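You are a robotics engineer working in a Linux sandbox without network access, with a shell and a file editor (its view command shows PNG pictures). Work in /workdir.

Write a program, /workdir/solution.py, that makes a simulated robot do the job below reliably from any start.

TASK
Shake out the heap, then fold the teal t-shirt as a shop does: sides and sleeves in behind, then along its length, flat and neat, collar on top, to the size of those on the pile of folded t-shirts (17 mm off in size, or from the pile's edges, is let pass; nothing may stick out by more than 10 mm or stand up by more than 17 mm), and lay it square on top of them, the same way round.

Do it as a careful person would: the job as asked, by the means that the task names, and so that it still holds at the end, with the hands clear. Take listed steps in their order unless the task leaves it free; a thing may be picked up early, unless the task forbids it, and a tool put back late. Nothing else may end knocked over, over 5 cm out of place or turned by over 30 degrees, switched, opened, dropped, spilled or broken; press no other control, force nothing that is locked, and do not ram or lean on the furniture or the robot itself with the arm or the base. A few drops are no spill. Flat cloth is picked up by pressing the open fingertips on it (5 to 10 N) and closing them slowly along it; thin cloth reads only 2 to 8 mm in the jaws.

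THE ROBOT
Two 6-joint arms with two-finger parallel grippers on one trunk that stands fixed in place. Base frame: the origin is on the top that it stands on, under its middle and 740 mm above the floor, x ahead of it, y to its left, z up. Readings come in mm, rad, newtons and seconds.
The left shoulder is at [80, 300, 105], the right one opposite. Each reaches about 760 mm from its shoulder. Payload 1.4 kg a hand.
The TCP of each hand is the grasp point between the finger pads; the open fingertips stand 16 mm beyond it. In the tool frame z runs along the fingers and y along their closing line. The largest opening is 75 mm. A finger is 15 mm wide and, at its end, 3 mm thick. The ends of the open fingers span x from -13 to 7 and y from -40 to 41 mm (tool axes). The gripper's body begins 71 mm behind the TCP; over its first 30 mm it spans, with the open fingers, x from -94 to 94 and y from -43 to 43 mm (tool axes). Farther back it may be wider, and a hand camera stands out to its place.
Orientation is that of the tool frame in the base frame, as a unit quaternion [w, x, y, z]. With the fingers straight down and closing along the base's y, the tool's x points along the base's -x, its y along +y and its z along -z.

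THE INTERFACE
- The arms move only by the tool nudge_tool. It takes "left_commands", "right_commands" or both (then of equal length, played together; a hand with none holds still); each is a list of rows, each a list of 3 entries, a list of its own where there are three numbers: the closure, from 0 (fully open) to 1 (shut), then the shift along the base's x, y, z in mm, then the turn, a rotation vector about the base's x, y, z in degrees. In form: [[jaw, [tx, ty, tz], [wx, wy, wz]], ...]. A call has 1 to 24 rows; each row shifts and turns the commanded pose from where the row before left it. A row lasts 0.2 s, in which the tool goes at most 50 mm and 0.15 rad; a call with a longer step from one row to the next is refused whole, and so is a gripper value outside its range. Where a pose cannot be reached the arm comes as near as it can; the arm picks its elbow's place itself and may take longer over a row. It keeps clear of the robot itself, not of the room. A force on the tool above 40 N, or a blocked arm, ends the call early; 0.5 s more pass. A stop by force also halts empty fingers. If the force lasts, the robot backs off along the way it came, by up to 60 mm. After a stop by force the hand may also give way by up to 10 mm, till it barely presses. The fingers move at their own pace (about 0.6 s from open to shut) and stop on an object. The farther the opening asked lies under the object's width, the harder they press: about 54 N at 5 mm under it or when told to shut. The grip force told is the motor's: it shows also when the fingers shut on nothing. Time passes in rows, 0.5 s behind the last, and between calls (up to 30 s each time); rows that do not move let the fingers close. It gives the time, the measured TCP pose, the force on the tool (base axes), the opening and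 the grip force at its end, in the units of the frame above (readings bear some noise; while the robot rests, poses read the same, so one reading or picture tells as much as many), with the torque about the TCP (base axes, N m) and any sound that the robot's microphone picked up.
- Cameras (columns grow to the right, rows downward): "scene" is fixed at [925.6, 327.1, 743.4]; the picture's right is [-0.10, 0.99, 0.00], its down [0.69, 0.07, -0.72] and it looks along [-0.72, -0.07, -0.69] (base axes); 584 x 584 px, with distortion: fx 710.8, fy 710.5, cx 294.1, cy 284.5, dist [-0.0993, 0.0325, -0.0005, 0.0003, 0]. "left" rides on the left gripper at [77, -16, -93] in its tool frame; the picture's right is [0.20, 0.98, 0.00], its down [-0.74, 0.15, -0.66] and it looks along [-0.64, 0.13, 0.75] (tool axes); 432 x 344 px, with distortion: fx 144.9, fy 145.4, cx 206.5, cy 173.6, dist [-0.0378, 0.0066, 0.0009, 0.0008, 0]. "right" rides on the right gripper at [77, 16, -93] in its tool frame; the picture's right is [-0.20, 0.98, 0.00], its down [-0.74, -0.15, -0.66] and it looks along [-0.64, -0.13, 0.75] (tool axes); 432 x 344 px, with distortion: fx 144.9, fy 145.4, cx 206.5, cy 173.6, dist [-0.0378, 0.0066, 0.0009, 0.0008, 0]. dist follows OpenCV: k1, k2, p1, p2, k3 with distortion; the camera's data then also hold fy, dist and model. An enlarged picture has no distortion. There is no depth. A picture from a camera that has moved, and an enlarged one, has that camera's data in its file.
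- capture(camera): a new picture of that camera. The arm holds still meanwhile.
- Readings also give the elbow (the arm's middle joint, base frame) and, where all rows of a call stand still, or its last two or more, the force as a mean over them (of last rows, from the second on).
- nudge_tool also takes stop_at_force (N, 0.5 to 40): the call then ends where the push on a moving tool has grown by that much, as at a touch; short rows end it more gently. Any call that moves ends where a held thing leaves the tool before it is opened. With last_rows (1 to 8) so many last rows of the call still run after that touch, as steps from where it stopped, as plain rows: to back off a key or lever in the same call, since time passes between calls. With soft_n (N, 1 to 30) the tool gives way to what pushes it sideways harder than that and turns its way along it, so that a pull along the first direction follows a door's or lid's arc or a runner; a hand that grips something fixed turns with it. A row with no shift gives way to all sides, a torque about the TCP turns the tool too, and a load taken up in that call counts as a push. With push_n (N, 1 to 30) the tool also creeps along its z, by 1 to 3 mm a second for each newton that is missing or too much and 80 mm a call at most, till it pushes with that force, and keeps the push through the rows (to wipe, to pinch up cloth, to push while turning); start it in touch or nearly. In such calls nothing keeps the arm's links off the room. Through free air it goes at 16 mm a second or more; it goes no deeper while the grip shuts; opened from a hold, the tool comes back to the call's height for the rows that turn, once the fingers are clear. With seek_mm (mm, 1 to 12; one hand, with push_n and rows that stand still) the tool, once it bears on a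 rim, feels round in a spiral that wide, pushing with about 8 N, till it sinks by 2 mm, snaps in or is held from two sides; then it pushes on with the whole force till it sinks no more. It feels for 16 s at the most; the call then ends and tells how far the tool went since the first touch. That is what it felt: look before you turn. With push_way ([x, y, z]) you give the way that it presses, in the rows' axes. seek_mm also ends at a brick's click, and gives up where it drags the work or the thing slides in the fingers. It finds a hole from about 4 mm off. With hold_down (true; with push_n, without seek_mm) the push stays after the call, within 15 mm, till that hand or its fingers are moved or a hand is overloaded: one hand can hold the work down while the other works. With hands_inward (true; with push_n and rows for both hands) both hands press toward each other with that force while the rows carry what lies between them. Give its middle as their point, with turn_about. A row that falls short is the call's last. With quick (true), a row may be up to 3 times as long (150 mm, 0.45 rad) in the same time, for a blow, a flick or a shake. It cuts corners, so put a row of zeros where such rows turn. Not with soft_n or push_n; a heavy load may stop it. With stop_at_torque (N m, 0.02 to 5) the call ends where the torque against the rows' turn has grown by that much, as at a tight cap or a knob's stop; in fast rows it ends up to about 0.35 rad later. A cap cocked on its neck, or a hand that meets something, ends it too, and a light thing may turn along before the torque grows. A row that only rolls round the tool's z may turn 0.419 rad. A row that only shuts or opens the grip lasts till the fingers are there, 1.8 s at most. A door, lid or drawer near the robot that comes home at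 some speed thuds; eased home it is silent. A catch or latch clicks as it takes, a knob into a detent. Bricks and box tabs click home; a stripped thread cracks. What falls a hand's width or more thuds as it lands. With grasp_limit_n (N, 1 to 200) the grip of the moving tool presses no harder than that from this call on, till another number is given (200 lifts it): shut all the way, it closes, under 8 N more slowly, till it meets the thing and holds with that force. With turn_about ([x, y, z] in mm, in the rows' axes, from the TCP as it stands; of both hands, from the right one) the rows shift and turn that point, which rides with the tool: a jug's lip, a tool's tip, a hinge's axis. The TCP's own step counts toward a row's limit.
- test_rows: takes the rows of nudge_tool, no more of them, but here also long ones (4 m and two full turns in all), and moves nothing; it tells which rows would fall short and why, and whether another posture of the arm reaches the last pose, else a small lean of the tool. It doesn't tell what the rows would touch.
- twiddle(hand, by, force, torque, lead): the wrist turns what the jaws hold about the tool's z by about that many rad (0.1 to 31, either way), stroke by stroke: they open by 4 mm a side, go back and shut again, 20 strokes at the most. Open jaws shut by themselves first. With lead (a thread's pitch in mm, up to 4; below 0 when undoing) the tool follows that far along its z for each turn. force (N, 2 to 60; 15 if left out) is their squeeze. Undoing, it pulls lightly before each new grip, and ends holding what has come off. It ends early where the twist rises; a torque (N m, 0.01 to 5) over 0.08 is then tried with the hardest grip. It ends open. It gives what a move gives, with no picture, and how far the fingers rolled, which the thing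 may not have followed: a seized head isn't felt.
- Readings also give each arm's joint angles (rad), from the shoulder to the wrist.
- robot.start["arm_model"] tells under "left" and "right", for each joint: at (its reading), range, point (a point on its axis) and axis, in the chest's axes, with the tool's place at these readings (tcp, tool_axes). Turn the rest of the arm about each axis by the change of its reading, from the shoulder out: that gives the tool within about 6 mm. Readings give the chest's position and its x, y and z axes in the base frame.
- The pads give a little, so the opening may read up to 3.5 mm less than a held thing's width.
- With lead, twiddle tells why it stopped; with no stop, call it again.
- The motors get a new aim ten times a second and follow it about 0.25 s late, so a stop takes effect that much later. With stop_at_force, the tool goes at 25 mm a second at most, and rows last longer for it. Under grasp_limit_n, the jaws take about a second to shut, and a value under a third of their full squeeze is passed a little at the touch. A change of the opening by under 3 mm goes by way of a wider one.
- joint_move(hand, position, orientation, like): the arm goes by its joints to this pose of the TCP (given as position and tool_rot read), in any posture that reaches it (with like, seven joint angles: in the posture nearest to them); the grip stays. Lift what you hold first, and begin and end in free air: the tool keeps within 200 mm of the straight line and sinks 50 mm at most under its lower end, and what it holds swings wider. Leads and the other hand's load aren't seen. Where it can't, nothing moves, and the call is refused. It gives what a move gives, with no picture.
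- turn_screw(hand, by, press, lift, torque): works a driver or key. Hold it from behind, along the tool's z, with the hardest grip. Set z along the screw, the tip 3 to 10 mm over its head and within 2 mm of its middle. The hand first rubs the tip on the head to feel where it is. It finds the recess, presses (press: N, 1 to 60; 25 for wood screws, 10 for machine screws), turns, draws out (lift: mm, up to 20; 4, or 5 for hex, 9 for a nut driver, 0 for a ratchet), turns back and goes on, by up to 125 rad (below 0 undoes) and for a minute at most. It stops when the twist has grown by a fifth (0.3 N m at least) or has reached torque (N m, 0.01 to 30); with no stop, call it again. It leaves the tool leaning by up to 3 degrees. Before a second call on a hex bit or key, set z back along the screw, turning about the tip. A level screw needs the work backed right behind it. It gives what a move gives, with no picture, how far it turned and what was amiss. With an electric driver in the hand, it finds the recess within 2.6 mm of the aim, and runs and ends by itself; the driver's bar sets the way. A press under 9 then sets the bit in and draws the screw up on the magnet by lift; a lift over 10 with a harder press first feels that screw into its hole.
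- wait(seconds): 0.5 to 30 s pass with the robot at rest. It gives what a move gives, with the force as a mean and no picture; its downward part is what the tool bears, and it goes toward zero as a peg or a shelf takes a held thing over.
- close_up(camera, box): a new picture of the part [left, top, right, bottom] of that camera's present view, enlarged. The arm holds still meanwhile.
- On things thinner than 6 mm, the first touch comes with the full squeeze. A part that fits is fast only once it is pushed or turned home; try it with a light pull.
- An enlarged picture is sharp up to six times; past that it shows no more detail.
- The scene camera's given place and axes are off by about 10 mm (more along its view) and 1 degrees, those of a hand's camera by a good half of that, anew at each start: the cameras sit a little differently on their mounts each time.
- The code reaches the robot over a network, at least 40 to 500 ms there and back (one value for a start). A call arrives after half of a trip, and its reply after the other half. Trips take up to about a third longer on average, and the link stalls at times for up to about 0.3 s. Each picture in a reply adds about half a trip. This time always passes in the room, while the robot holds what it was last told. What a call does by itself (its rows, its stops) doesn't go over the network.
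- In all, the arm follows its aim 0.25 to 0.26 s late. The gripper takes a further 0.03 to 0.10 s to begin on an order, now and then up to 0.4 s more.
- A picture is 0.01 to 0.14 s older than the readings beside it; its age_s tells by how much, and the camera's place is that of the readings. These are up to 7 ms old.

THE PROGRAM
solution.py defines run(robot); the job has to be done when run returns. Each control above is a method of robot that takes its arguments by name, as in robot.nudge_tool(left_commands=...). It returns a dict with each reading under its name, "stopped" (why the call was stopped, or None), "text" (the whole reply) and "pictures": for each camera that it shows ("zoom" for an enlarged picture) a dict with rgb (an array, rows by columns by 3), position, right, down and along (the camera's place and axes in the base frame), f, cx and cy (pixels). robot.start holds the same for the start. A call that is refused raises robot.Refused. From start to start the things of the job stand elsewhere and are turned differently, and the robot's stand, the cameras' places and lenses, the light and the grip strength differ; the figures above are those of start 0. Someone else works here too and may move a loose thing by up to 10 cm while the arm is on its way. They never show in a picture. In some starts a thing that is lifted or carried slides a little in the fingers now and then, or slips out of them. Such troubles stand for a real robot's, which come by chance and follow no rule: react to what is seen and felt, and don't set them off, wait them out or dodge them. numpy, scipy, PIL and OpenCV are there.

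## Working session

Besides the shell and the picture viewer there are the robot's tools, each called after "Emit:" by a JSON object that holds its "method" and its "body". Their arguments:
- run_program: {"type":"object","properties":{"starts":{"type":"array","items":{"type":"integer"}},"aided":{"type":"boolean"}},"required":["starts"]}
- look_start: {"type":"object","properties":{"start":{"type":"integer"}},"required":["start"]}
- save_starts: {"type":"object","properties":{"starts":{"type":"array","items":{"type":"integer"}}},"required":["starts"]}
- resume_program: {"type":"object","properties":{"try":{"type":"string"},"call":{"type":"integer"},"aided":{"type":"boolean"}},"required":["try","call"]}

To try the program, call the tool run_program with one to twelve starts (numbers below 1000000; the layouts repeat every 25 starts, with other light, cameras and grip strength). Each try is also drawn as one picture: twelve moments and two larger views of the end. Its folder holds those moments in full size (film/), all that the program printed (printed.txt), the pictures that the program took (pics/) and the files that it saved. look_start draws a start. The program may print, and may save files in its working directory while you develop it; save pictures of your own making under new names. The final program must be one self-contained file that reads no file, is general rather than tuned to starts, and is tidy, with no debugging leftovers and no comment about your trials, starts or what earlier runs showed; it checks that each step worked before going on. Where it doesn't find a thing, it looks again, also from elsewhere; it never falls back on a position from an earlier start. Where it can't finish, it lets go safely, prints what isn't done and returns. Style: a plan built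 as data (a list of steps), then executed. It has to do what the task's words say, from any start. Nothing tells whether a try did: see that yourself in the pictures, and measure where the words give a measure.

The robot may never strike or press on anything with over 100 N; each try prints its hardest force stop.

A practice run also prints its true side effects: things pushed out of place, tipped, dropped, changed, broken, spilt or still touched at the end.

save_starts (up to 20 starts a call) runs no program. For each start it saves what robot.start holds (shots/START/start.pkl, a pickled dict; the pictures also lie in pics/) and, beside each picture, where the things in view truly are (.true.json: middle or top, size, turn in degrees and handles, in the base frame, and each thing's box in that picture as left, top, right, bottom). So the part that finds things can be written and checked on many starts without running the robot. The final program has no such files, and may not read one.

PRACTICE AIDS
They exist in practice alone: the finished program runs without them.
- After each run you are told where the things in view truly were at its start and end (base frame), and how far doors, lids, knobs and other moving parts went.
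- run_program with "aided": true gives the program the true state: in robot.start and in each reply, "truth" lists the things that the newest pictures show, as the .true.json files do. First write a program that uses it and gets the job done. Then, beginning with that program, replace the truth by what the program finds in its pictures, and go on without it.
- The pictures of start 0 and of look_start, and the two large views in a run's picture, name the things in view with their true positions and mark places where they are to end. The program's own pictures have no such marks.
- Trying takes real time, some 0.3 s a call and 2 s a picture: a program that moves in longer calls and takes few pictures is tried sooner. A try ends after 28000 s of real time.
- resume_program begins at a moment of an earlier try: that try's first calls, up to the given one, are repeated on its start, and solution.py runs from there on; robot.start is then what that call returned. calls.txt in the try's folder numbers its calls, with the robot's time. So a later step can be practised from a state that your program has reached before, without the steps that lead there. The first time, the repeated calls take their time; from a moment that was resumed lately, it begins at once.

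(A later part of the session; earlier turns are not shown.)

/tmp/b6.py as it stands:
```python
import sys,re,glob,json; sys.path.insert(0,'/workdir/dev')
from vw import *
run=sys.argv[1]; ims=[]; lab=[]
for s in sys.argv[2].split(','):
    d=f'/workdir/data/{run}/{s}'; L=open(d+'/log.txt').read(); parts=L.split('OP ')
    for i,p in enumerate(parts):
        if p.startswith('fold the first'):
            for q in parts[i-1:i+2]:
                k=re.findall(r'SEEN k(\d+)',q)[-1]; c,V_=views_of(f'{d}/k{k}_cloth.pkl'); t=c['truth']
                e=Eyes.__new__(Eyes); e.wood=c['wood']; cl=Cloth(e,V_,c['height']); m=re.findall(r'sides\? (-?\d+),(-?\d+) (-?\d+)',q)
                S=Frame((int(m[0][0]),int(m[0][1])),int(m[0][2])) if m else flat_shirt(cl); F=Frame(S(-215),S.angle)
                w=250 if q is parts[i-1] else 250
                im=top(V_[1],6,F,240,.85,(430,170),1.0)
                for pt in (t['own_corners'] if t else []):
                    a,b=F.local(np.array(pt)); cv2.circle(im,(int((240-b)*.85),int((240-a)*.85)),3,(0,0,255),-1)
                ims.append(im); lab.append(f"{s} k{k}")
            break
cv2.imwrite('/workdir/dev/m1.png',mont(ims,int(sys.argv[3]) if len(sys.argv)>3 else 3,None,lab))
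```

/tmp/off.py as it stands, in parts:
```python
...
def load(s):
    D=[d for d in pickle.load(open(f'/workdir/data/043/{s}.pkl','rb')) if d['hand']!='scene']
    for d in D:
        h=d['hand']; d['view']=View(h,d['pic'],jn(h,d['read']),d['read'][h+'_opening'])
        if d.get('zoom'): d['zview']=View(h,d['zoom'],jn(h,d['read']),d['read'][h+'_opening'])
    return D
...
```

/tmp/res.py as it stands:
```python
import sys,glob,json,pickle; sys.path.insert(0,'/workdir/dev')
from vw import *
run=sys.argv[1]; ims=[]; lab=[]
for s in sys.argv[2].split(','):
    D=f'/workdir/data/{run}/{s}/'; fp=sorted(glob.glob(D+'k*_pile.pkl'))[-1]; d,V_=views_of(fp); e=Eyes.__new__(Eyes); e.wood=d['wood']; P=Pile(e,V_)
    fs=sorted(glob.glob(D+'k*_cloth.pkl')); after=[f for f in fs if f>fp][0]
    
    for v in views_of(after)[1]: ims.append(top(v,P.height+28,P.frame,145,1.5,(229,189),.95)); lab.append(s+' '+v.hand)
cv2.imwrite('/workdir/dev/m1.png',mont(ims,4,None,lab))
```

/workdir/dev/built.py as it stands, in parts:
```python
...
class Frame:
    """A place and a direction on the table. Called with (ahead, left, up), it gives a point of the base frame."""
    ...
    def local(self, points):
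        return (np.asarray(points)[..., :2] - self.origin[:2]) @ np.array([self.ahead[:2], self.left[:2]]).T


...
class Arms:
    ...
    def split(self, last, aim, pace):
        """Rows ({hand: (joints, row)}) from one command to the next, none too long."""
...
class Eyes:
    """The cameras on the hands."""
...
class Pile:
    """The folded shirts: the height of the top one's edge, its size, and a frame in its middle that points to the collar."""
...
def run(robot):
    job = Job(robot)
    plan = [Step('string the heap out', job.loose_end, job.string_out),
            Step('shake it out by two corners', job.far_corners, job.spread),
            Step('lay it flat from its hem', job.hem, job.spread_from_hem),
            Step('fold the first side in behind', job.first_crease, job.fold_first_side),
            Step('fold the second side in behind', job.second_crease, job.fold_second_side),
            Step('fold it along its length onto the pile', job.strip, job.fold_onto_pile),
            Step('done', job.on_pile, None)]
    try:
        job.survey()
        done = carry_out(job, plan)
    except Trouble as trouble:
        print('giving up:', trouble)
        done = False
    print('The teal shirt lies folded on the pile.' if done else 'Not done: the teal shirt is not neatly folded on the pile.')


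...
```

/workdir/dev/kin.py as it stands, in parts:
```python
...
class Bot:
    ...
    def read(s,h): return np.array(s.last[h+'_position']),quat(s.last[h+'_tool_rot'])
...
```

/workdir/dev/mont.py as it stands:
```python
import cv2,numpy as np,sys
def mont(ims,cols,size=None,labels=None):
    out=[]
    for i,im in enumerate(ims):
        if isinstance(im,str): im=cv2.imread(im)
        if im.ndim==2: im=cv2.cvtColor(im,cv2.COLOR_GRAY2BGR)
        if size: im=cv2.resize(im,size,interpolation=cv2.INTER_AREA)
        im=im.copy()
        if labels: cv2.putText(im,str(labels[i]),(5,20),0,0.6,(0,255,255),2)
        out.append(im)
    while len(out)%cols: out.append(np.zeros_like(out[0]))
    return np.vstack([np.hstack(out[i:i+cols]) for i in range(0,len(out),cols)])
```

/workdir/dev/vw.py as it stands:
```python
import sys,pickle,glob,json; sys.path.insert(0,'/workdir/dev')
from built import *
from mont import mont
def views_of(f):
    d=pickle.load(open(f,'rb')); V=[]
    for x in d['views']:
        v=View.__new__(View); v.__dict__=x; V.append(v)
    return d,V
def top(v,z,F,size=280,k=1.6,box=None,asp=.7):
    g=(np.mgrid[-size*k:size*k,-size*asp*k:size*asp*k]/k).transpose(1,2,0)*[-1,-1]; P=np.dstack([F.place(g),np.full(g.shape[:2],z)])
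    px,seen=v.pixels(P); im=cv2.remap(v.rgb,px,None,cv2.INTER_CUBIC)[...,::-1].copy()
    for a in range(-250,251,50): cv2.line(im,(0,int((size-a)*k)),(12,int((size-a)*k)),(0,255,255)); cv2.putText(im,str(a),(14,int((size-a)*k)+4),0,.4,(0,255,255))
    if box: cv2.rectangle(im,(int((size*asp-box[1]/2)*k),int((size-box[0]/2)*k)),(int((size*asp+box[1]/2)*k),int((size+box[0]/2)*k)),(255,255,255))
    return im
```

View /workdir/dev/m1.png

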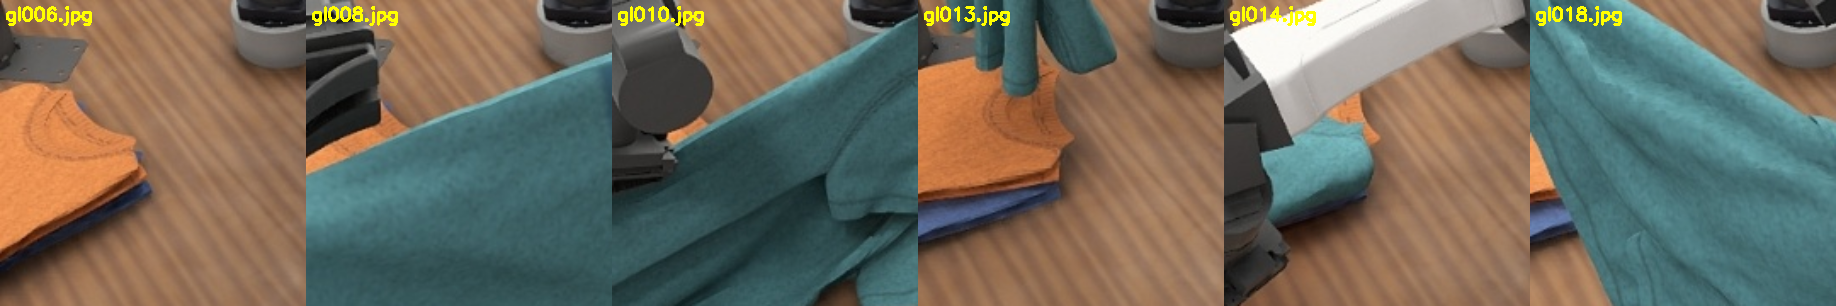

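```bash
cd /workdir/dev; for s in 0 2 4 5 11 13 15 16 19 22; do echo $s $(awk '/^OP fold it/{f=1} f&&/pinch.shut/{print; exit}' /workdir/data/055/$s/log.txt | cut -c25-170); done; python /tmp/b6.py 055 0,2,4,5,11,13,15,16,19,22 6; for s in 0 2 4 5 11 13 15 16 19 22; do echo $s $(grep 'sides?' /workdir/data/055/$s/log.txt | awk '{print $4}' | awk -F, 'NF>20' | head -1); done
```

```text
0 | l 412,70,12 e 12,19,1 F 2,3,15 op 6.1 | r 372,30,6 e -20,-7,-4 F -2,0,9 op 6.6 gap 25
2 | l 395,75,13 e 11,21,0 F -1,7,14 op 7.5 | r 355,34,5 e -18,-12,-5 F -1,-1,10 op 7.2 gap 28
4 5 | l 400,68,9 e 14,15,-5 F 0,4,6 op 7.1 | r 372,57,9 e -3,-4,8 F -2,-3,16 op 7.6 gap 18
5 8 | l 403,62,5 e 13,14,-4 F 0,4,8 op 6.5 | r 374,48,8 e -3,-1,4 F -4,-4,12 op 6.6 gap 21
11 | l 407,65,12 e 12,18,1 F 3,5,15 op 6.7 | r 368,29,7 e -13,-8,-2 F -2,-1,13 op 6.6 gap 22
13 2 | l 398,66,10 e 10,14,-6 F 2,4,10 op 7.2 | r 358,38,6 e -13,-10,3 F -4,-4,11 op 6.9 gap 12
15 | l 407,71,11 e 11,16,0 F 1,5,14 op 7.3 | r 365,34,6 e -17,-9,-3 F -2,0,11 op 6.9 gap 24
16 2 | l 399,65,13 e 6,19,-3 F 3,6,13 op 7.1 | r 364,30,7 e -11,-11,3 F -4,-4,12 op 7.3 gap 12
19 | l 399,45,5 e 9,10,-4 F -2,3,7 op 7.3 | r 362,17,15 e -15,-17,12 F 0,-9,36 op 6.8 gap 32
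22 | l 405,66,13 e 12,14,-3 F 2,3,9 op 7.6 | r 364,34,7 e -11,-14,3 F -3,-6,12 op 7.0 gap 16
0 -7,-6,-5,-4,-4,-4,-4,-4,-3,-2,-1,-5,-4,-4,-5,-5,-4,-3,-4,-3,-2,-1,-1,2,1,0,1,-1
2 -8,-7,-8,-6,-6,-6,-4,-3,-3,-2,-4,-3,-1,-2,-4,-5,-4,-4,-3,-4,-3,-4,0,2,0,-2,2,0
4 -10,-10,-10,-10,-9,-8,-6,-5,-5,-2,0,0,0,-1,-4,-4,-6,-9,-10,-13,-15,-12,0,0,2,-3,2,0
5 -7,-6,-8,-6,-5,-4,-2,-1,-1,-2,0,-2,-2,-3,-3,-2,-2,-2,-1,-3,-1,0,0,0,3,-3,1,1
11 -10,-8,-7,-4,-3,-2,-2,-2,-2,-2,-1,-10,-8,-8,-8,-7,-6,-5,-4,-2,-1,-1,-2,4,-3,-6,7,3
13 -2,-4,-5,-5,-4,-4,-4,-4,-5,-5,-5,-8,-7,-8,-7,-7,-7,-7,-8,-9,-7,-4,-1,0,-1,1,2,-1
15 -3,-4,-4,-4,-4,-3,-3,-1,-1,-1,-2,-7,-4,-5,-4,-2,-2,-3,-2,-2,-3,0,0,3,0,0,1,-1
16 -11,-10,-10,-10,-7,-7,-6,-5,-2,-2,-3,-3,-3,-3,-6,-7,-7,-11,-13,-13,-13,-12,-1,1,-2,1,2,-1
19 -9,-6,-5,-4,-3,-2,-2,-2,-2,-3,-3,-1,-3,-3,-3,-3,-3,-3,-3,-3,-2,-3,-2,1,0,2,0,-1
22 1,1,0,-1,-1,-1,1,1,1,-1,-2,-1,1,-1,-1,0,-1,0,-1,0,0,0,0,1,0,2,-1,-1
```

View /workdir/dev/m1.png

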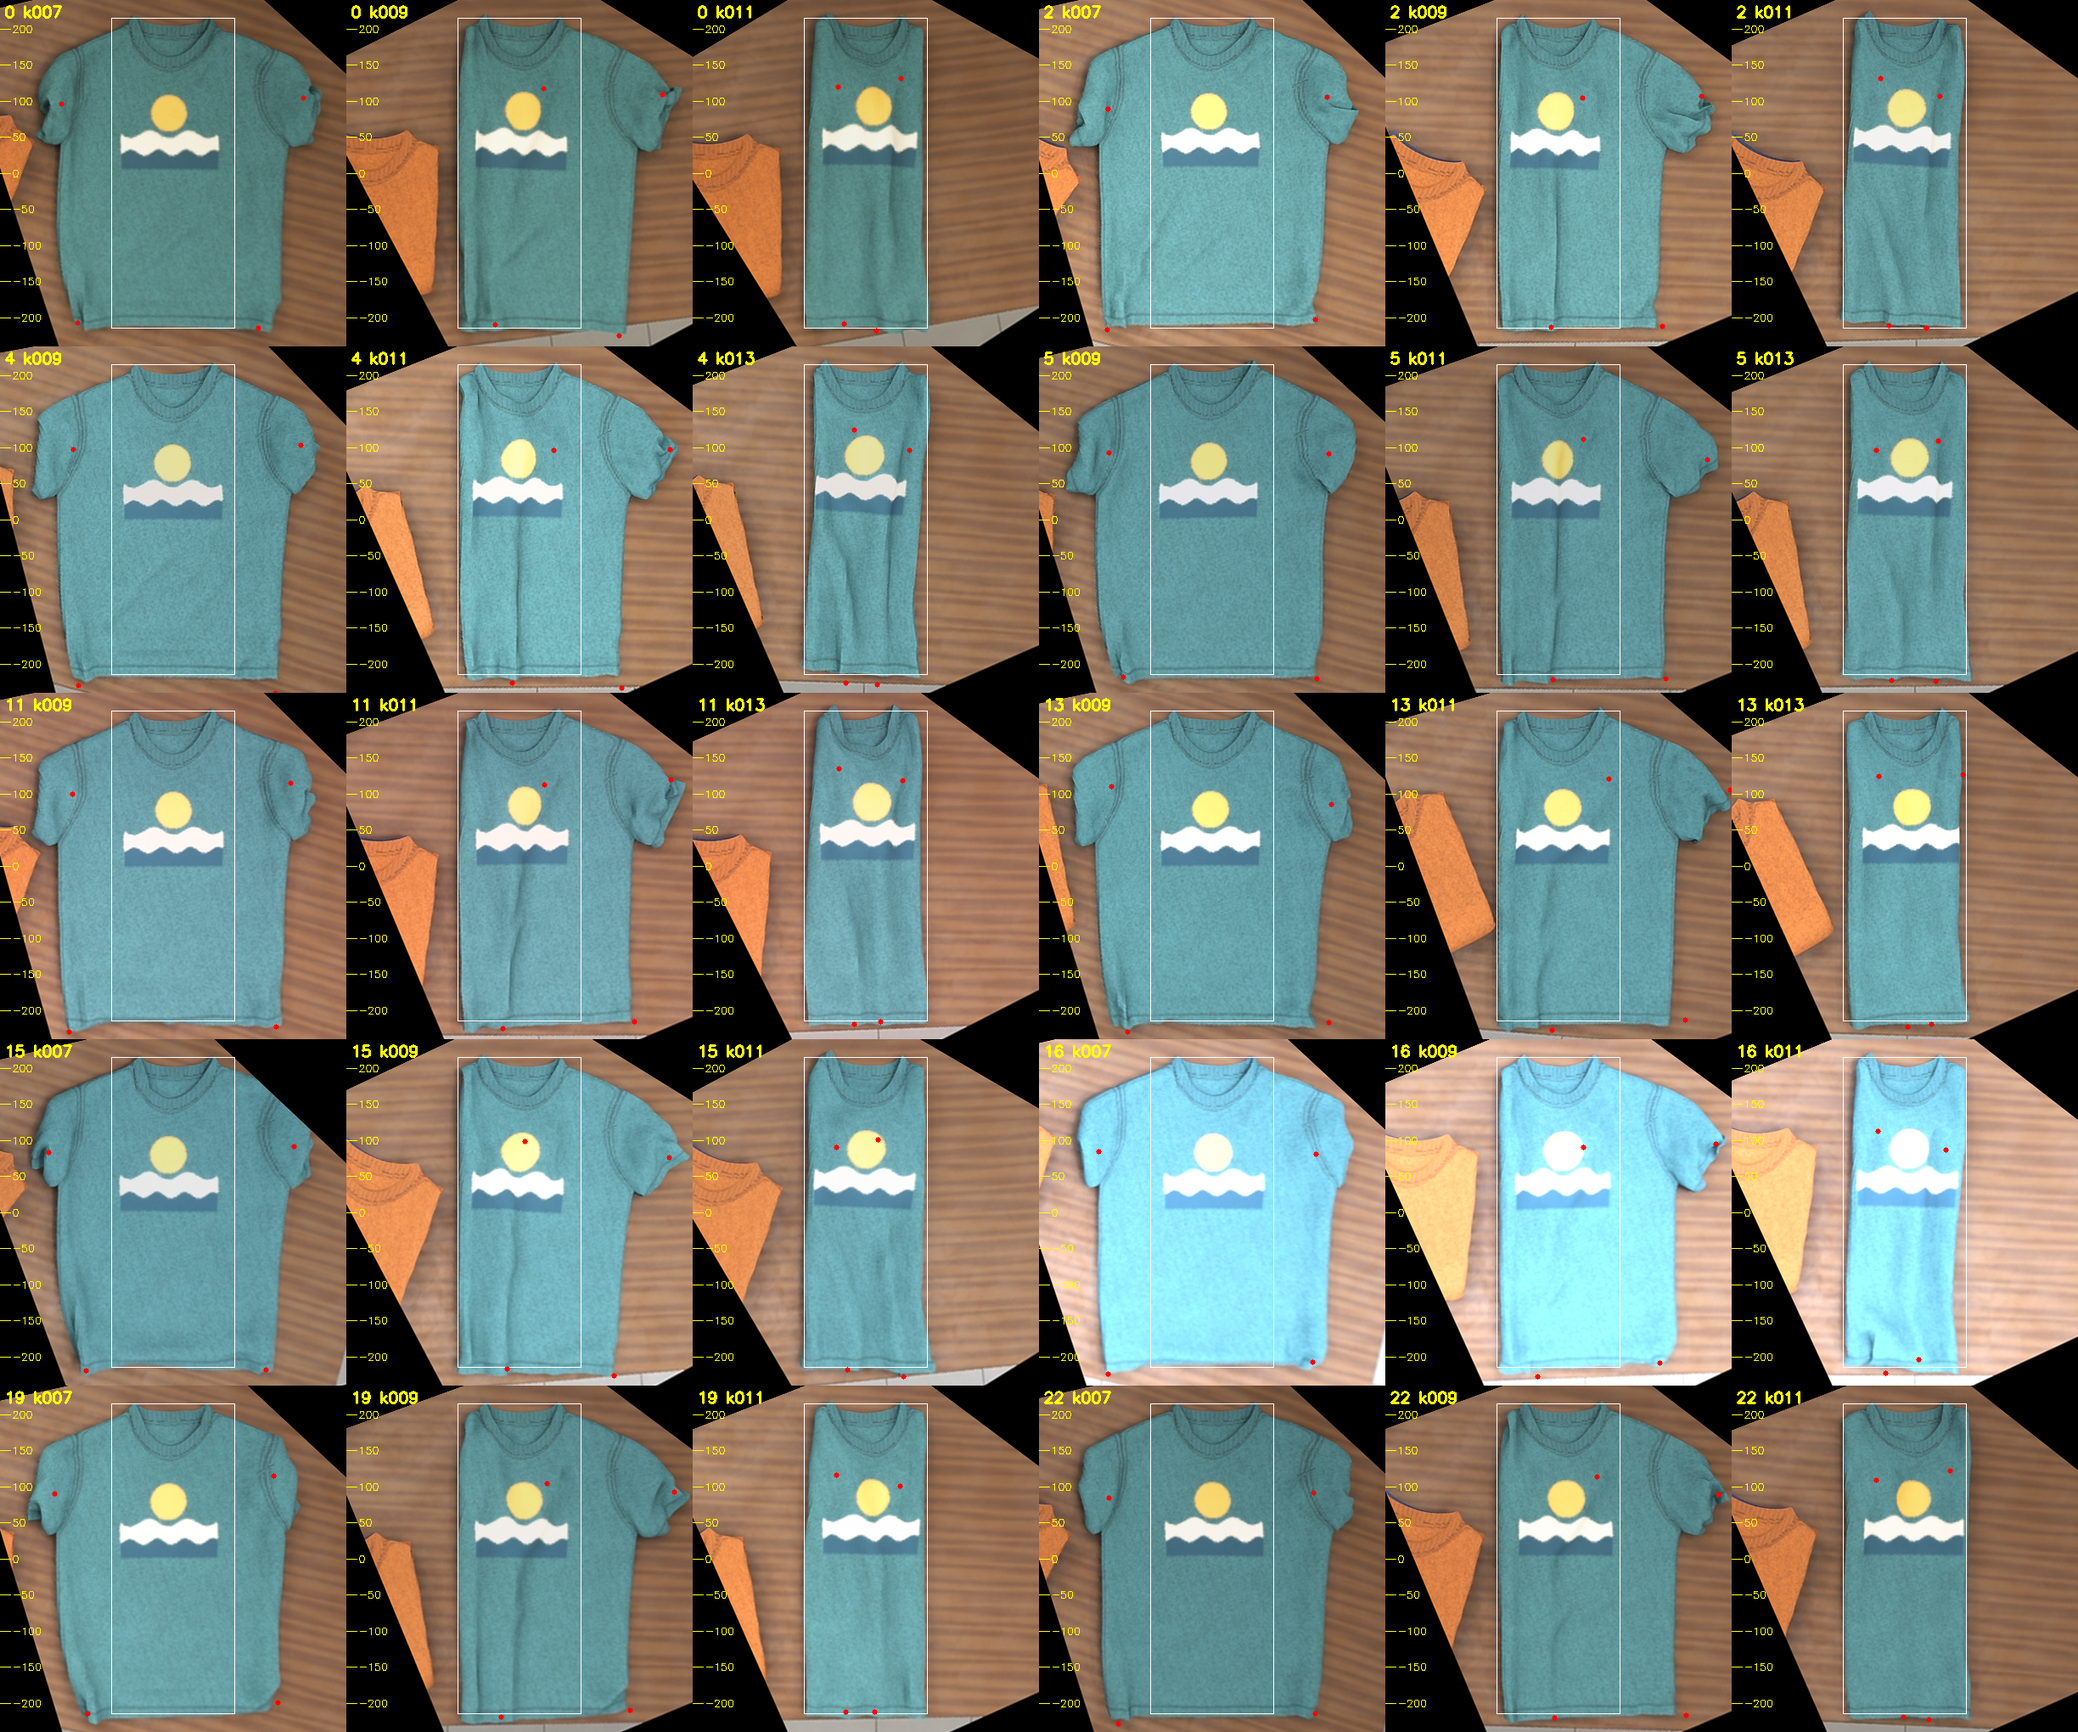

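```bash
cd /workdir/dev; cat > /tmp/c4.py <<'E'
import sys,re,glob,json; sys.path.insert(0,'/workdir/dev')
from vw import *
def edges(o,F,aa):
    a,l=F.local(o).T; out=[]
    for x in aa:
        m=np.abs(a-x)<5; out.append((l[m].max(),l[m].min()) if m.any() else (np.nan,np.nan))
    return np.array(out)
for run in sys.argv[1:]:
  rows=[]
  for d in sorted(glob.glob(f'/workdir/data/{run}/*'),key=lambda x:int(x.split('/')[-1])):
    L=open(d+'/log.txt').read(); parts=L.split('OP '); var=re.search(r'VARIANT (.*)',L); var=eval(var.group(1)) if var else {}
    for i,p in enumerate(parts):
        if p.startswith('fold it along') and 'RESULT' in p and parts[i-1].startswith('fold the second'):
            pre=parts[i-1]; m=re.findall(r'sides\? (-?\d+),(-?\d+) (-?\d+)',pre)[-1]; F=Frame((int(m[0]),int(m[1])),int(m[2]))
            ld=lambda q,j: pickle.load(open(f"{d}/k{re.findall(r'SEEN k([0-9]+)',q)[j]}_cloth.pkl",'rb'))
            c=ld(pre,-1); e=edges(c['outline'],F,[-40,-100,-160,-215,-280,-340,-400]); pr=F.local(c['print'])[1]
            k=re.findall(r'SEEN k(\d+)',p)[0]; fp=[f for f in sorted(glob.glob(d+'/k*_pile.pkl')) if f<f'{d}/k{k}'][-1]; dd,V_=views_of(fp); ey=Eyes.__new__(Eyes); ey.wood=dd['wood']; P=Pile(ey,V_)
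            c2=ld(p,0); f=edges(c2['outline'],P.frame,[65,25,-30,-85]); 
            c1=ld(parts[i-2],-1); m=re.findall(r'sides\? (-?\d+),(-?\d+) (-?\d+)',parts[i-2])[-1]; F1=Frame((int(m[0]),int(m[1])),int(m[2])); e1=edges(c1['outline'],F1,[-160])[0,0]-F1.local(c1['print'])[1]
            w=lambda e:' '.join(f'{x:3.0f}' for x in e[:,0]-e[:,1])
            print(run,d.split('/')[-1].rjust(2),[var.get(k) for k in('half','second','pull')],f'1st {e1:.0f}->{e[2,0]-pr:.0f} 2nd {pr-e[2,1]:.0f} | strip',w(e),'| final',w(f),'| L',' '.join(f'{x:3.0f}' for x in f[:,0]),'R',' '.join(f'{-x:3.0f}' for x in f[:,1]))
E
python /tmp/c4.py 052 053 054 055
```

```text
052  1 [58, None, None] 1st 82->92 2nd 79 | strip 160 171 172 174 177 177 178 | final 214 216 192 177 | L 107 104  95  89 R 108 112  97  88
052  3 [58, None, None] 1st 81->90 2nd 73 | strip 150 160 163 167 168 171 171 | final 198 197 179 166 | L  93  97  88  83 R 105 100  90  83
052  6 [58, None, None] 1st 88->94 2nd 86 | strip 173 181 180 178 178 177 175 | final 200 205 192 177 | L  97  97  93  89 R 103 108  99  88
052  7 [58, None, None] 1st 70->73 2nd 88 | strip 163 176 162 163 164 167 170 | final 209 207 178 160 | L  98  95  86  81 R 110 112  92  79
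052  8 [58, None, None] 1st 78->84 2nd 82 | strip 164 165 165 163 161 164 164 | final 208 205 184 170 | L  94  95  89  88 R 114 110  95  82
052 17 [66, None, None] 1st 83->93 2nd 83 | strip 162 172 176 178 179 183 189 | final 216 213 197 184 | L  97  97  91  91 R 119 116 106  93
052 20 [66, None, None] 1st 86->91 2nd 76 | strip 156 164 167 170 174 173 175 | final 180 201 183 164 | L 103 102  94  87 R  76  99  89  77
052 21 [66, None, None] 1st 84->91 2nd 85 | strip 166 178 177 178 180 180 207 | final 217 217 189 173 | L 105 105  94  88 R 112 111  94  85
052 24 [66, None, None] 1st 192->89 2nd 78 | strip 151 163 167 170 171 174 174 | final 206 211 201 171 | L 123 141 143 122 R  83  70  58  49
053  1 [38, None, None] 1st 79->86 2nd 88 | strip 159 172 173 177 177 176 176 | final 170 191 183 176 | L  83 101  94  85 R  87  90  88  91
053  6 [38, None, None] 1st 77->86 2nd 79 | strip 159 163 166 169 172 171 166 | final 199 192 174 162 | L  89  90  88  86 R 109 101  87  76
053  7 [44, None, None] 1st 79->75 2nd 81 | strip 149 159 156 153 163 167 164 | final 173 177 168 154 | L  87  89  87  86 R  86  88  81  68
053  8 [32, None, None] 1st 78->84 2nd 86 | strip 163 168 170 171 173 175 184 | final 190 197 175 167 | L  84  85  83  85 R 105 111  92  82
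053 12 [44, None, None] 1st 93->101 2nd 74 | strip 166 176 174 174 169 167 167 | final 202 196 179 172 | L  90  90  83  87 R 112 106  96  85
053 17 [32, None, None] 1st 87->95 2nd 79 | strip 161 172 174 175 178 183 189 | final 190 195 181 172 | L  86  90  88  87 R 104 104  94  86
053 20 [38, None, None] 1st 88->96 2nd 80 | strip 165 178 177 175 173 170 165 | final 191 196 181 173 | L  86  92  88  87 R 105 104  93  86
053 21 [44, None, None] 1st 86->97 2nd 79 | strip 161 172 176 177 179 180 170 | final 188 194 183 177 | L  88  95  91  91 R 101  99  92  86
054  1 [52, -13, None] 1st 84->83 2nd 78 | strip 156 159 161 163 164 163 167 | final 180 182 169 156 | L  89  95  89  80 R  91  87  79  76
054  5 [52, -21, None] 1st 87->84 2nd 62 | strip 135 140 146 152 154 160 163 | final 159 159 153 150 | L  80  77  76  77 R  79  82  76  73
054  6 [61, -21, None] 1st 83->85 2nd 68 | strip 151 154 153 152 159 161 163 | final 192 188 170 154 | L  92  91  86  81 R 100  97  85  72
054  7 [52, -13, None] 1st 72->75 2nd 74 | strip 144 144 148 151 157 163 168 | final 179 177 156 146 | L  94  92  83  77 R  85  86  74  69
054 12 [61, -21, None] 1st 93->97 2nd 55 | strip 143 150 152 157 160 162 167 | final 183 177 163 153 | L  81  83  81  79 R 102  94  82  75
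054 17 [61, -13, None] 1st 98->105 2nd 63 | strip 166 170 169 175 180 191 210 | final 217 225 197 174 | L 103  99  89  83 R 114 127 109  91
054 20 [52, -21, None] 1st 89->95 2nd 64 | strip 150 160 159 160 160 156 156 | final 193 190 166 156 | L 105 104  88  77 R  88  86  78  78
054 21 [61, -21, None] 1st 80->83 2nd 75 | strip 145 156 158 162 167 172 175 | final 187 201 177 159 | L 101 101  91  86 R  86 100  86  73
055  0 [51, -6, 0] 1st 88->85 2nd 73 | strip 151 156 157 158 159 164 169 | final 198 199 182 162 | L  93  95  88  79 R 105 105  94  83
055  2 [45, -6, 0] 1st 77->74 2nd 79 | strip 147 156 153 154 157 157 159 | final 171 177 163 148 | L  95  99  87  71 R  76  79  76  77
055  4 [45, -6, 7] 1st 79->68 2nd 84 | strip 155 155 152 152 148 150 155 | final 208 200 173 155 | L 113 113  93  77 R  95  88  79  78
055  5 [51, -6, 0] 1st 81->77 2nd 82 | strip 157 157 158 163 165 165 168 | final 195 195 174 160 | L 104 102  88  78 R  92  92  86  83
055 11 [51, -6, 7] 1st 87->80 2nd 72 | strip 140 147 152 156 159 163 164 | final 172 178 165 158 | L  96  97  89  82 R  76  80  76  76
055 13 [45, -6, 7] 1st 88->83 2nd 71 | strip 156 156 154 154 154 156 158 | final 165 165 154 148 | L  88  87  82  78 R  77  77  72  71
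055 15 [51, -6, 0] 1st 83->78 2nd 83 | strip 157 160 161 164 166 166 175 | final 198 196 176 161 | L  87  86  84  82 R 110 110  91  79
055 16 [45, -6, 0] 1st 87->75 2nd 75 | strip 148 151 150 150 147 148 150 | final 168 165 156 144 | L  91  89  83  72 R  77  76  74  72
055 19 [51, -6, 7] 1st 87->86 2nd 74 | strip 156 158 160 163 163 163 160 | final 189 180 160 150 | L  88  87  82  77 R 101  94  78  73
055 22 [45, -6, 7] 1st 92->92 2nd 74 | strip 166 170 166 167 170 167 166 | final 194 188 173 158 | L 104 104  96  82 R  90  84  77  76
```

```bash
cd /workdir/dev; grep -A52 'def fold_second_side' src_053/g_job.py | cut -c1-170; grep -h VARIANT /workdir/data/053/{1,6,7,8,12,17,20,21}/log.txt; for s in 1 8 21; do awk '/^OP fold it/{f=1} f&&/stance|press|shut|carry|yaw/{print}' /workdir/data/053/$s/log.txt | cut -c1-150; done; cat /tmp/b1.py; python /tmp/b1.py 053;  python /tmp/b1.py 055
```

```text
    def fold_second_side(self, grips):
        """Lift the other crease over the shirt and lay it back, so that the side slides in behind."""
        collar_hand, hem_hand = HANDS[::self.side]
        lift, lay = {}, {}
        for hand, stretch, half in ((collar_hand, 7, self.creases()[collar_hand]), (hem_hand, -7, self.creases()[hem_hand])):
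            crease, rise = Frame(*grips[hand]), 2 * half - 14
            peak = (rise - 12, rise + V['higher']) if hand == collar_hand else (rise - 12, rise)
            lift[hand], lay[hand] = ([crease(stretch, self.side * inward, up) for inward, up in way]
                                     for way in ([(20, 35), (80, 115), peak], [(rise, rise), (25, 32), (0, 8)]))
        self.pinch(grips, {hand: lift[hand] + lay[hand] for hand in HANDS})
        self.carry(lift, step=20)
        glance(self)  #dev
        self.carry(lay, step=15)
        self.arms.release(HANDS)
        self.find_cloth(self.laid[0](-215), 6)
        return self.laid

    def fold_onto_pile(self, shirt):
        """Lift the strip by its middle, so that it hangs doubled, and lay it on the pile with the collar's half on top."""
        pile = self.find_pile()
        way = 1 if shirt.ahead[0] < 0 else -1
        crease, top = V['crease'] - pile.length, pile.height + 20
        grips = {hand: (shirt(crease, way * MIRROR[hand] * V['half'], 3), shirt.angle + 90) for hand in HANDS}
        first = pose_of({hand: grips[hand][0] for hand in HANDS}) + [0, 0, 0, 0, 4]
        line = first[3] + wrap(pile.frame.angle - shirt.angle)
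        lay = [[*pile.frame(ahead - pile.length / 2, 0, top + up), line, first[4]]
               for ahead, up in ((246, 222), (236, 200), (77, 50), (33, 18))]
        lift = [first + [0, 0, 60, 0, 0], *np.linspace(first + [0, 0, top + 222, 0, 0], lay[0], 3)]
        leans = [0, 25 * way, 40 * way]
        self.pinch(grips, abreast(lift + lay[1:]), [0] * 4 + leans, WIDE_OPEN, 9, 12, 4.5, 60)
        self.carry(abreast(lift[:2]), step=20)
        scene_zoom(self.arms.robot, [shirt(i - 215, j, z) for i in (-150, 150) for j in (-170, 170) for z in (0, 300)])  #dev
        self.carry(abreast(lift[2:]), step=20)
        glance(self)  #dev
        self.carry(abreast(lay[1:]), step=13, leans=leans)
        trace('   ', describe(self.arms.joints)); glance(self)  #dev
        self.arms.release(HANDS, dict.fromkeys(HANDS, -45 * pile.frame.ahead + 8 * UP))
        self.find_cloth(pile.frame.origin, top + 8)

    def recover(self):
        """After a trouble: let go, and look at the shirt anew."""
        for _ in range(4):
            try:
                self.let_go()
                return self.find_cloth(self.cloth.middle)
            except Trouble as trouble:
                print('still in trouble:', trouble)
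                trace('TROUBLE again', trouble)  #dev
        raise Trouble('the hands and the shirt could not be put in order')
VARIANT {'half': 38, 'higher': 4, 'collar': -9, 'hem': -4, 'crease': -6}
VARIANT {'half': 38, 'higher': 36, 'collar': -9, 'hem': -4, 'crease': -6}
VARIANT {'half': 44, 'higher': 36, 'collar': -9, 'hem': -4, 'crease': -6}
VARIANT {'half': 32, 'higher': 4, 'collar': -6, 'hem': -4, 'crease': -6}
VARIANT {'half': 44, 'higher': 4, 'collar': -6, 'hem': -4, 'crease': -6}
VARIANT {'half': 32, 'higher': 36, 'collar': -6, 'hem': -4, 'crease': -6}
VARIANT {'half': 38, 'higher': 36, 'collar': -6, 'hem': -4, 'crease': -6}
VARIANT {'half': 44, 'higher': 36, 'collar': -6, 'hem': -4, 'crease': -6}
  stance 296 ['l yaw 49 tilt -39 lean 0', 'r yaw 44 tilt 25 lean -0']
  pinch.press t=368.0 r16 | l 399,60,9 e 1,0,2 F 2,1,10 op 75.1 | r 339,8,5 e 0,1,0 F -2,-1,9 op 74.6 gap 24  
  pinch.shut t=371.2 r30 | l 398,59,10 e 1,0,2 F -2,0,9 op 6.5 | r 338,8,5 e -1,1,0 F 1,1,9 op 8.8 gap 26  
  pinch.shut t=372.2 r11 | l 398,59,10 e 1,0,2 F -1,1,10 op 6.5 | r 338,8,5 e -1,1,0 F 0,1,9 op 8.8 gap 26  
  carry.carry t=376.5 r39 | l 393,59,284 e -4,-2,7 F -1,-1,-1 op 3.4 | r 340,7,281 e 2,0,5 F -1,-2,-4 op 8.3 gap 30  
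  carry.carry t=380.6 r32 | l 207,-59,281 e -1,-7,7 F 0,-3,2 op 3.4 | r 142,-101,275 e -1,-3,1 F 0,1,1 op 8.2 gap 31  
  carry.carry t=387.1 r55 | l 318,-211,97 e -11,16,28 F -3,4,-2 op 3.4 | r 251,-257,86 e 0,-2,2 F 1,1,2 op 8.2 gap 21  
  carry.carry t=389.0 r19 | l 327,-230,84 e -2,-2,15 F -1,2,0 op 3.4 | r 262,-275,67 e -1,-2,-2 F 0,2,-1 op 8.3 gap 35  
    ['l yaw 58 tilt -32 lean -6', 'r yaw 43 tilt 39 lean 22']
  stance 489 ['l yaw 52 tilt -41 lean 1', 'r yaw 47 tilt 26 lean -0']
  pinch.press t=369.9 r19 | l 405,80,6 e 2,1,-2 F 2,0,10 op 75.1 | r 355,34,4 e 1,2,-1 F -2,-2,8 op 74.9 gap 19  
  pinch.shut t=373.0 r38 | l 404,79,6 e 0,0,-2 F 1,1,9 op 7.5 | r 352,34,4 e -1,2,-1 F 0,1,6 op 7.1 gap 21  
  pinch.shut t=374.1 r10 | l 403,79,6 e 0,0,-2 F 1,0,8 op 7.5 | r 352,34,4 e -1,2,-1 F 0,0,6 op 7.1 gap 21  
  carry.carry t=378.5 r39 | l 400,76,278 e -3,-3,2 F -1,0,-2 op 6.9 | r 354,32,275 e 0,0,-2 F 0,0,-2 op 7.0 gap 29  
  carry.carry t=382.6 r32 | l 202,-45,275 e 0,-3,2 F -2,2,-2 op 6.8 | r 156,-91,276 e 4,-1,3 F 2,1,2 op 7.0 gap 28  
  carry.carry t=388.9 r56 | l 334,-183,88 e -16,12,19 F -3,2,-1 op 6.8 | r 290,-229,81 e -11,13,11 F -1,1,-1 op 6.7 gap 30  
  carry.carry t=390.1 r12 | l 349,-201,82 e -1,-6,13 F -1,-1,1 op 6.8 | r 301,-244,66 e 0,-2,-4 F -1,2,-1 op 6.7 gap 41  
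    ['l yaw 61 tilt -34 lean -0', 'r yaw 55 tilt 48 lean 27']
  stance 334 ['l yaw 52 tilt -36 lean 0', 'r yaw 40 tilt 24 lean -0']
  pinch.press t=398.1 r13 | l 427,72,5 e 1,3,-2 F -1,0,10 op 75.2 | r 355,15,6 e 0,1,1 F 0,0,7 op 74.6 gap 25  
  pinch.shut t=401.4 r38 | l 426,71,5 e 1,1,-1 F -1,0,9 op 7.3 | r 354,15,6 e -1,1,2 F 0,0,7 op 8.0 gap 26  
  pinch.shut t=402.5 r13 | l 426,70,5 e 1,1,-1 F -1,1,9 op 7.3 | r 354,15,6 e -1,1,2 F -2,0,7 op 8.0 gap 26  
  carry.carry t=407.0 r42 | l 422,71,278 e -4,1,1 F -2,0,-2 op 7.1 | r 354,11,278 e 0,-2,2 F 0,1,-4 op 7.1 gap 32  
  carry.carry t=412.7 r41 | l 145,35,277 e -1,-1,4 F 2,0,2 op 7.1 | r 88,-33,273 e 4,-1,0 F 0,2,2 op 7.0 gap 52  
  carry.carry t=419.3 r55 | l 278,-83,95 e -26,24,26 F -3,2,-1 op 7.1 | r 220,-156,91 e -21,19,21 F -1,1,-2 op 7.0 gap 26  
  carry.carry t=420.9 r16 | l 300,-105,73 e -3,2,3 F -4,3,-1 op 7.1 | r 243,-175,69 e 1,-1,0 F -3,2,0 op 7.0 gap 27  
    ['l yaw 64 tilt -28 lean 16', 'r yaw 39 tilt 27 lean 31']
import sys,re,glob,json; sys.path.insert(0,'/workdir/dev')
from vw import *
def f(F,p): a,b=F.local(np.array(p)); return f"({-a:4.0f},{b:4.0f},{p[2]:3.0f})"
for run in sys.argv[1:]:
  for d in sorted(glob.glob(f'/workdir/data/{run}/*'),key=lambda x:int(x.split('/')[-1])):
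    L=open(d+'/log.txt').read()
    var=re.search(r'VARIANT (.*)',L); 
    parts=L.split('OP ')
    for i,p in enumerate(parts):
        if p.startswith('fold the second') and 'sides?' in parts[i-1] and 'sides?' in p and 'gl0' in p:
            pre=parts[i-1]
            m=re.findall(r'sides\? (-?\d+),(-?\d+) (-?\d+)',pre)[-1]; F=Frame((int(m[0]),int(m[1])),int(m[2]))
            t0=re.findall(r"SEEN.*\('(.*)', ([\d.]+), ([\d.]+)\)",pre)[-1]; g=re.findall(r'gl\d+ (\S+) ',p)[0]; t1=re.findall(r"SEEN.*\('(.*)', ([\d.]+), ([\d.]+)\)",p)[-1]
            A,G,B=(json.loads(x)[0] for x in(t0[0],g,t1[0]))
            first=2 if F.local(np.array(A[2]))[1]>F.local(np.array(A[3]))[1] else 3; sec=5-first
            print(run,d.split('/')[-1].rjust(2),'1st',f(F,A[first]),f(F,G[first]),f(F,B[first]),'| 2nd',f(F,A[sec]),f(F,G[sec]),f(F,B[sec]),'| hem',f(F,B[0]),f(F,B[1]),'z',t0[2],t1[2],var and re.findall(r"'higher': (\d+)",var.group(1)))
053  1 1st (  99, -27,  1) ( 104, -13, 22) ( 102, -28,  1) | 2nd ( 112,-224,  7) (  92, -21, 21) (  94, -45,  1) | hem ( 427,  18,  2) ( 413, -40,  3) z 27.0 36.0 ['4']
053  6 1st (  83, -43,  2) (  94,  27, 36) ( 108,  21, 17) | 2nd ( 100,-229,  3) (  82,  10, 36) (  89,   0, 15) | hem ( 417, -12,  2) ( 428, -57,  2) z 26.0 36.0 ['36']
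053  7 1st ( 114, -62,  3) ( 110, -65,  3) ( 110, -84,  2) | 2nd ( 135,-218, 22) ( 102,   3, 25) ( 104,  -4, 10) | hem ( 435,  -9,  2) ( 419, -49,  2) z 35.0 39.0 ['36']
053  8 1st ( 105, -50,  1) ( 114, -22, 24) ( 117, -43,  8) | 2nd ( 105,-210, 14) ( 107, -20, 35) ( 113, -34, 13) | hem ( 431,   8,  2) ( 434, -74,  2) z 29.0 32.0 ['4']
053 12 1st ( 102, -24,  1) ( 108, -24,  8) ( 108, -28,  1) | 2nd ( 118,-229,  9) ( 102, -28, 28) ( 104, -56,  1) | hem ( 427,  13,  2) ( 432, -70,  2) z 29.0 30.0 ['4']
053 17 1st ( 120, -49,  1) ( 122, -52,  1) ( 124, -57,  1) | 2nd ( 138,-220,  1) ( 100,  31, 36) ( 110,  28,  6) | hem ( 446,  48,  2) ( 448, -44,  2) z 28.0 30.0 ['36']
053 20 1st ( 115, -33,  2) ( 115, -36,  1) ( 116, -37,  1) | 2nd ( 110,-211,  1) (  81,  30, 44) (  98,  29, 16) | hem ( 433,  16,  2) ( 432, -18,  1) z 27.0 29.0 ['36']
053 21 1st ( 117, -41,  1) ( 118, -47,  1) ( 119, -54,  1) | 2nd ( 108,-225, 10) (  79,  26, 38) (  98,  35, 16) | hem ( 416,  20,  2) ( 428, -67,  2) z 28.0 32.0 ['36']
055  0 1st (  97, -33,  2) (  94, -36,  6) (  91, -61,  1) | 2nd ( 106,-199, 12) (  93,  63, 44) (  98,  27, 22) | hem ( 427,  35,  2) ( 438,  -9,  3) z 27.0 32.0 []
055  2 1st ( 111, -33,  6) ( 110, -38,  2) ( 112, -60,  3) | 2nd ( 109,-198,  2) (  88,  33, 31) (  87,  21,  5) | hem ( 429,  15,  2) ( 434, -36,  4) z 24.0 30.0 []
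055  4 1st ( 119, -48,  1) ( 120, -50,  1) ( 122, -76,  1) | 2nd ( 118,-209,  3) (  95,  19, 39) (  97,   1,  9) | hem ( 448,   1,  2) ( 449, -43,  3) z 26.0 31.0 []
055  5 1st ( 104, -35,  1) ( 107, -38,  1) ( 111, -58,  1) | 2nd ( 132,-206,  9) ( 108,  36, 40) ( 123,  28, 16) | hem ( 442,  13,  2) ( 444, -49,  2) z 25.0 28.0 []
055 11 1st ( 103, -35,  1) ( 104, -42,  1) ( 107, -73,  1) | 2nd (  95,-210, 10) (  76,  41, 52) (  87,  15, 23) | hem ( 442,   6,  2) ( 439, -30,  2) z 29.0 35.0 []
055 13 1st (  94, -70,  1) (  95, -76,  4) (  94,-102,  1) | 2nd ( 110,-239,  5) (  83,  30, 21) (  89,  14,  5) | hem ( 439,  -7,  2) ( 436, -40,  2) z 26.0 25.0 []
055 15 1st ( 117,  -7,  1) ( 118,  -8,  1) ( 118, -27,  2) | 2nd ( 139,-208, 16) ( 119,  41, 43) ( 128,  31, 17) | hem ( 436,  20,  2) ( 447, -57,  2) z 27.0 26.0 []
055 16 1st ( 125, -35,  1) ( 129, -45,  1) ( 130, -68,  1) | 2nd ( 120,-219,  5) ( 101,  46, 31) ( 108,  28, 16) | hem ( 443,   6,  2) ( 422, -40, 10) z 25.0 29.0 []
055 19 1st ( 110, -38,  1) ( 112, -42,  1) ( 121, -66,  1) | 2nd ( 123,-215,  4) (  95,  41, 36) ( 106,  23, 11) | hem ( 435,   9,  2) ( 434, -31,  1) z 26.0 32.0 []
055 22 1st ( 102, -54,  1) (  97, -59,  4) (  95, -78,  1) | 2nd ( 127,-221,  6) ( 101,  39, 31) ( 110,  23, 13) | hem ( 437, -20,  2) ( 441, -56,  2) z 26.0 28.0 []
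```

```bash
cd /workdir/dev; python /tmp/res.py 053 1,6,7,8,12,17,20,21
```

```text
(no output)
```

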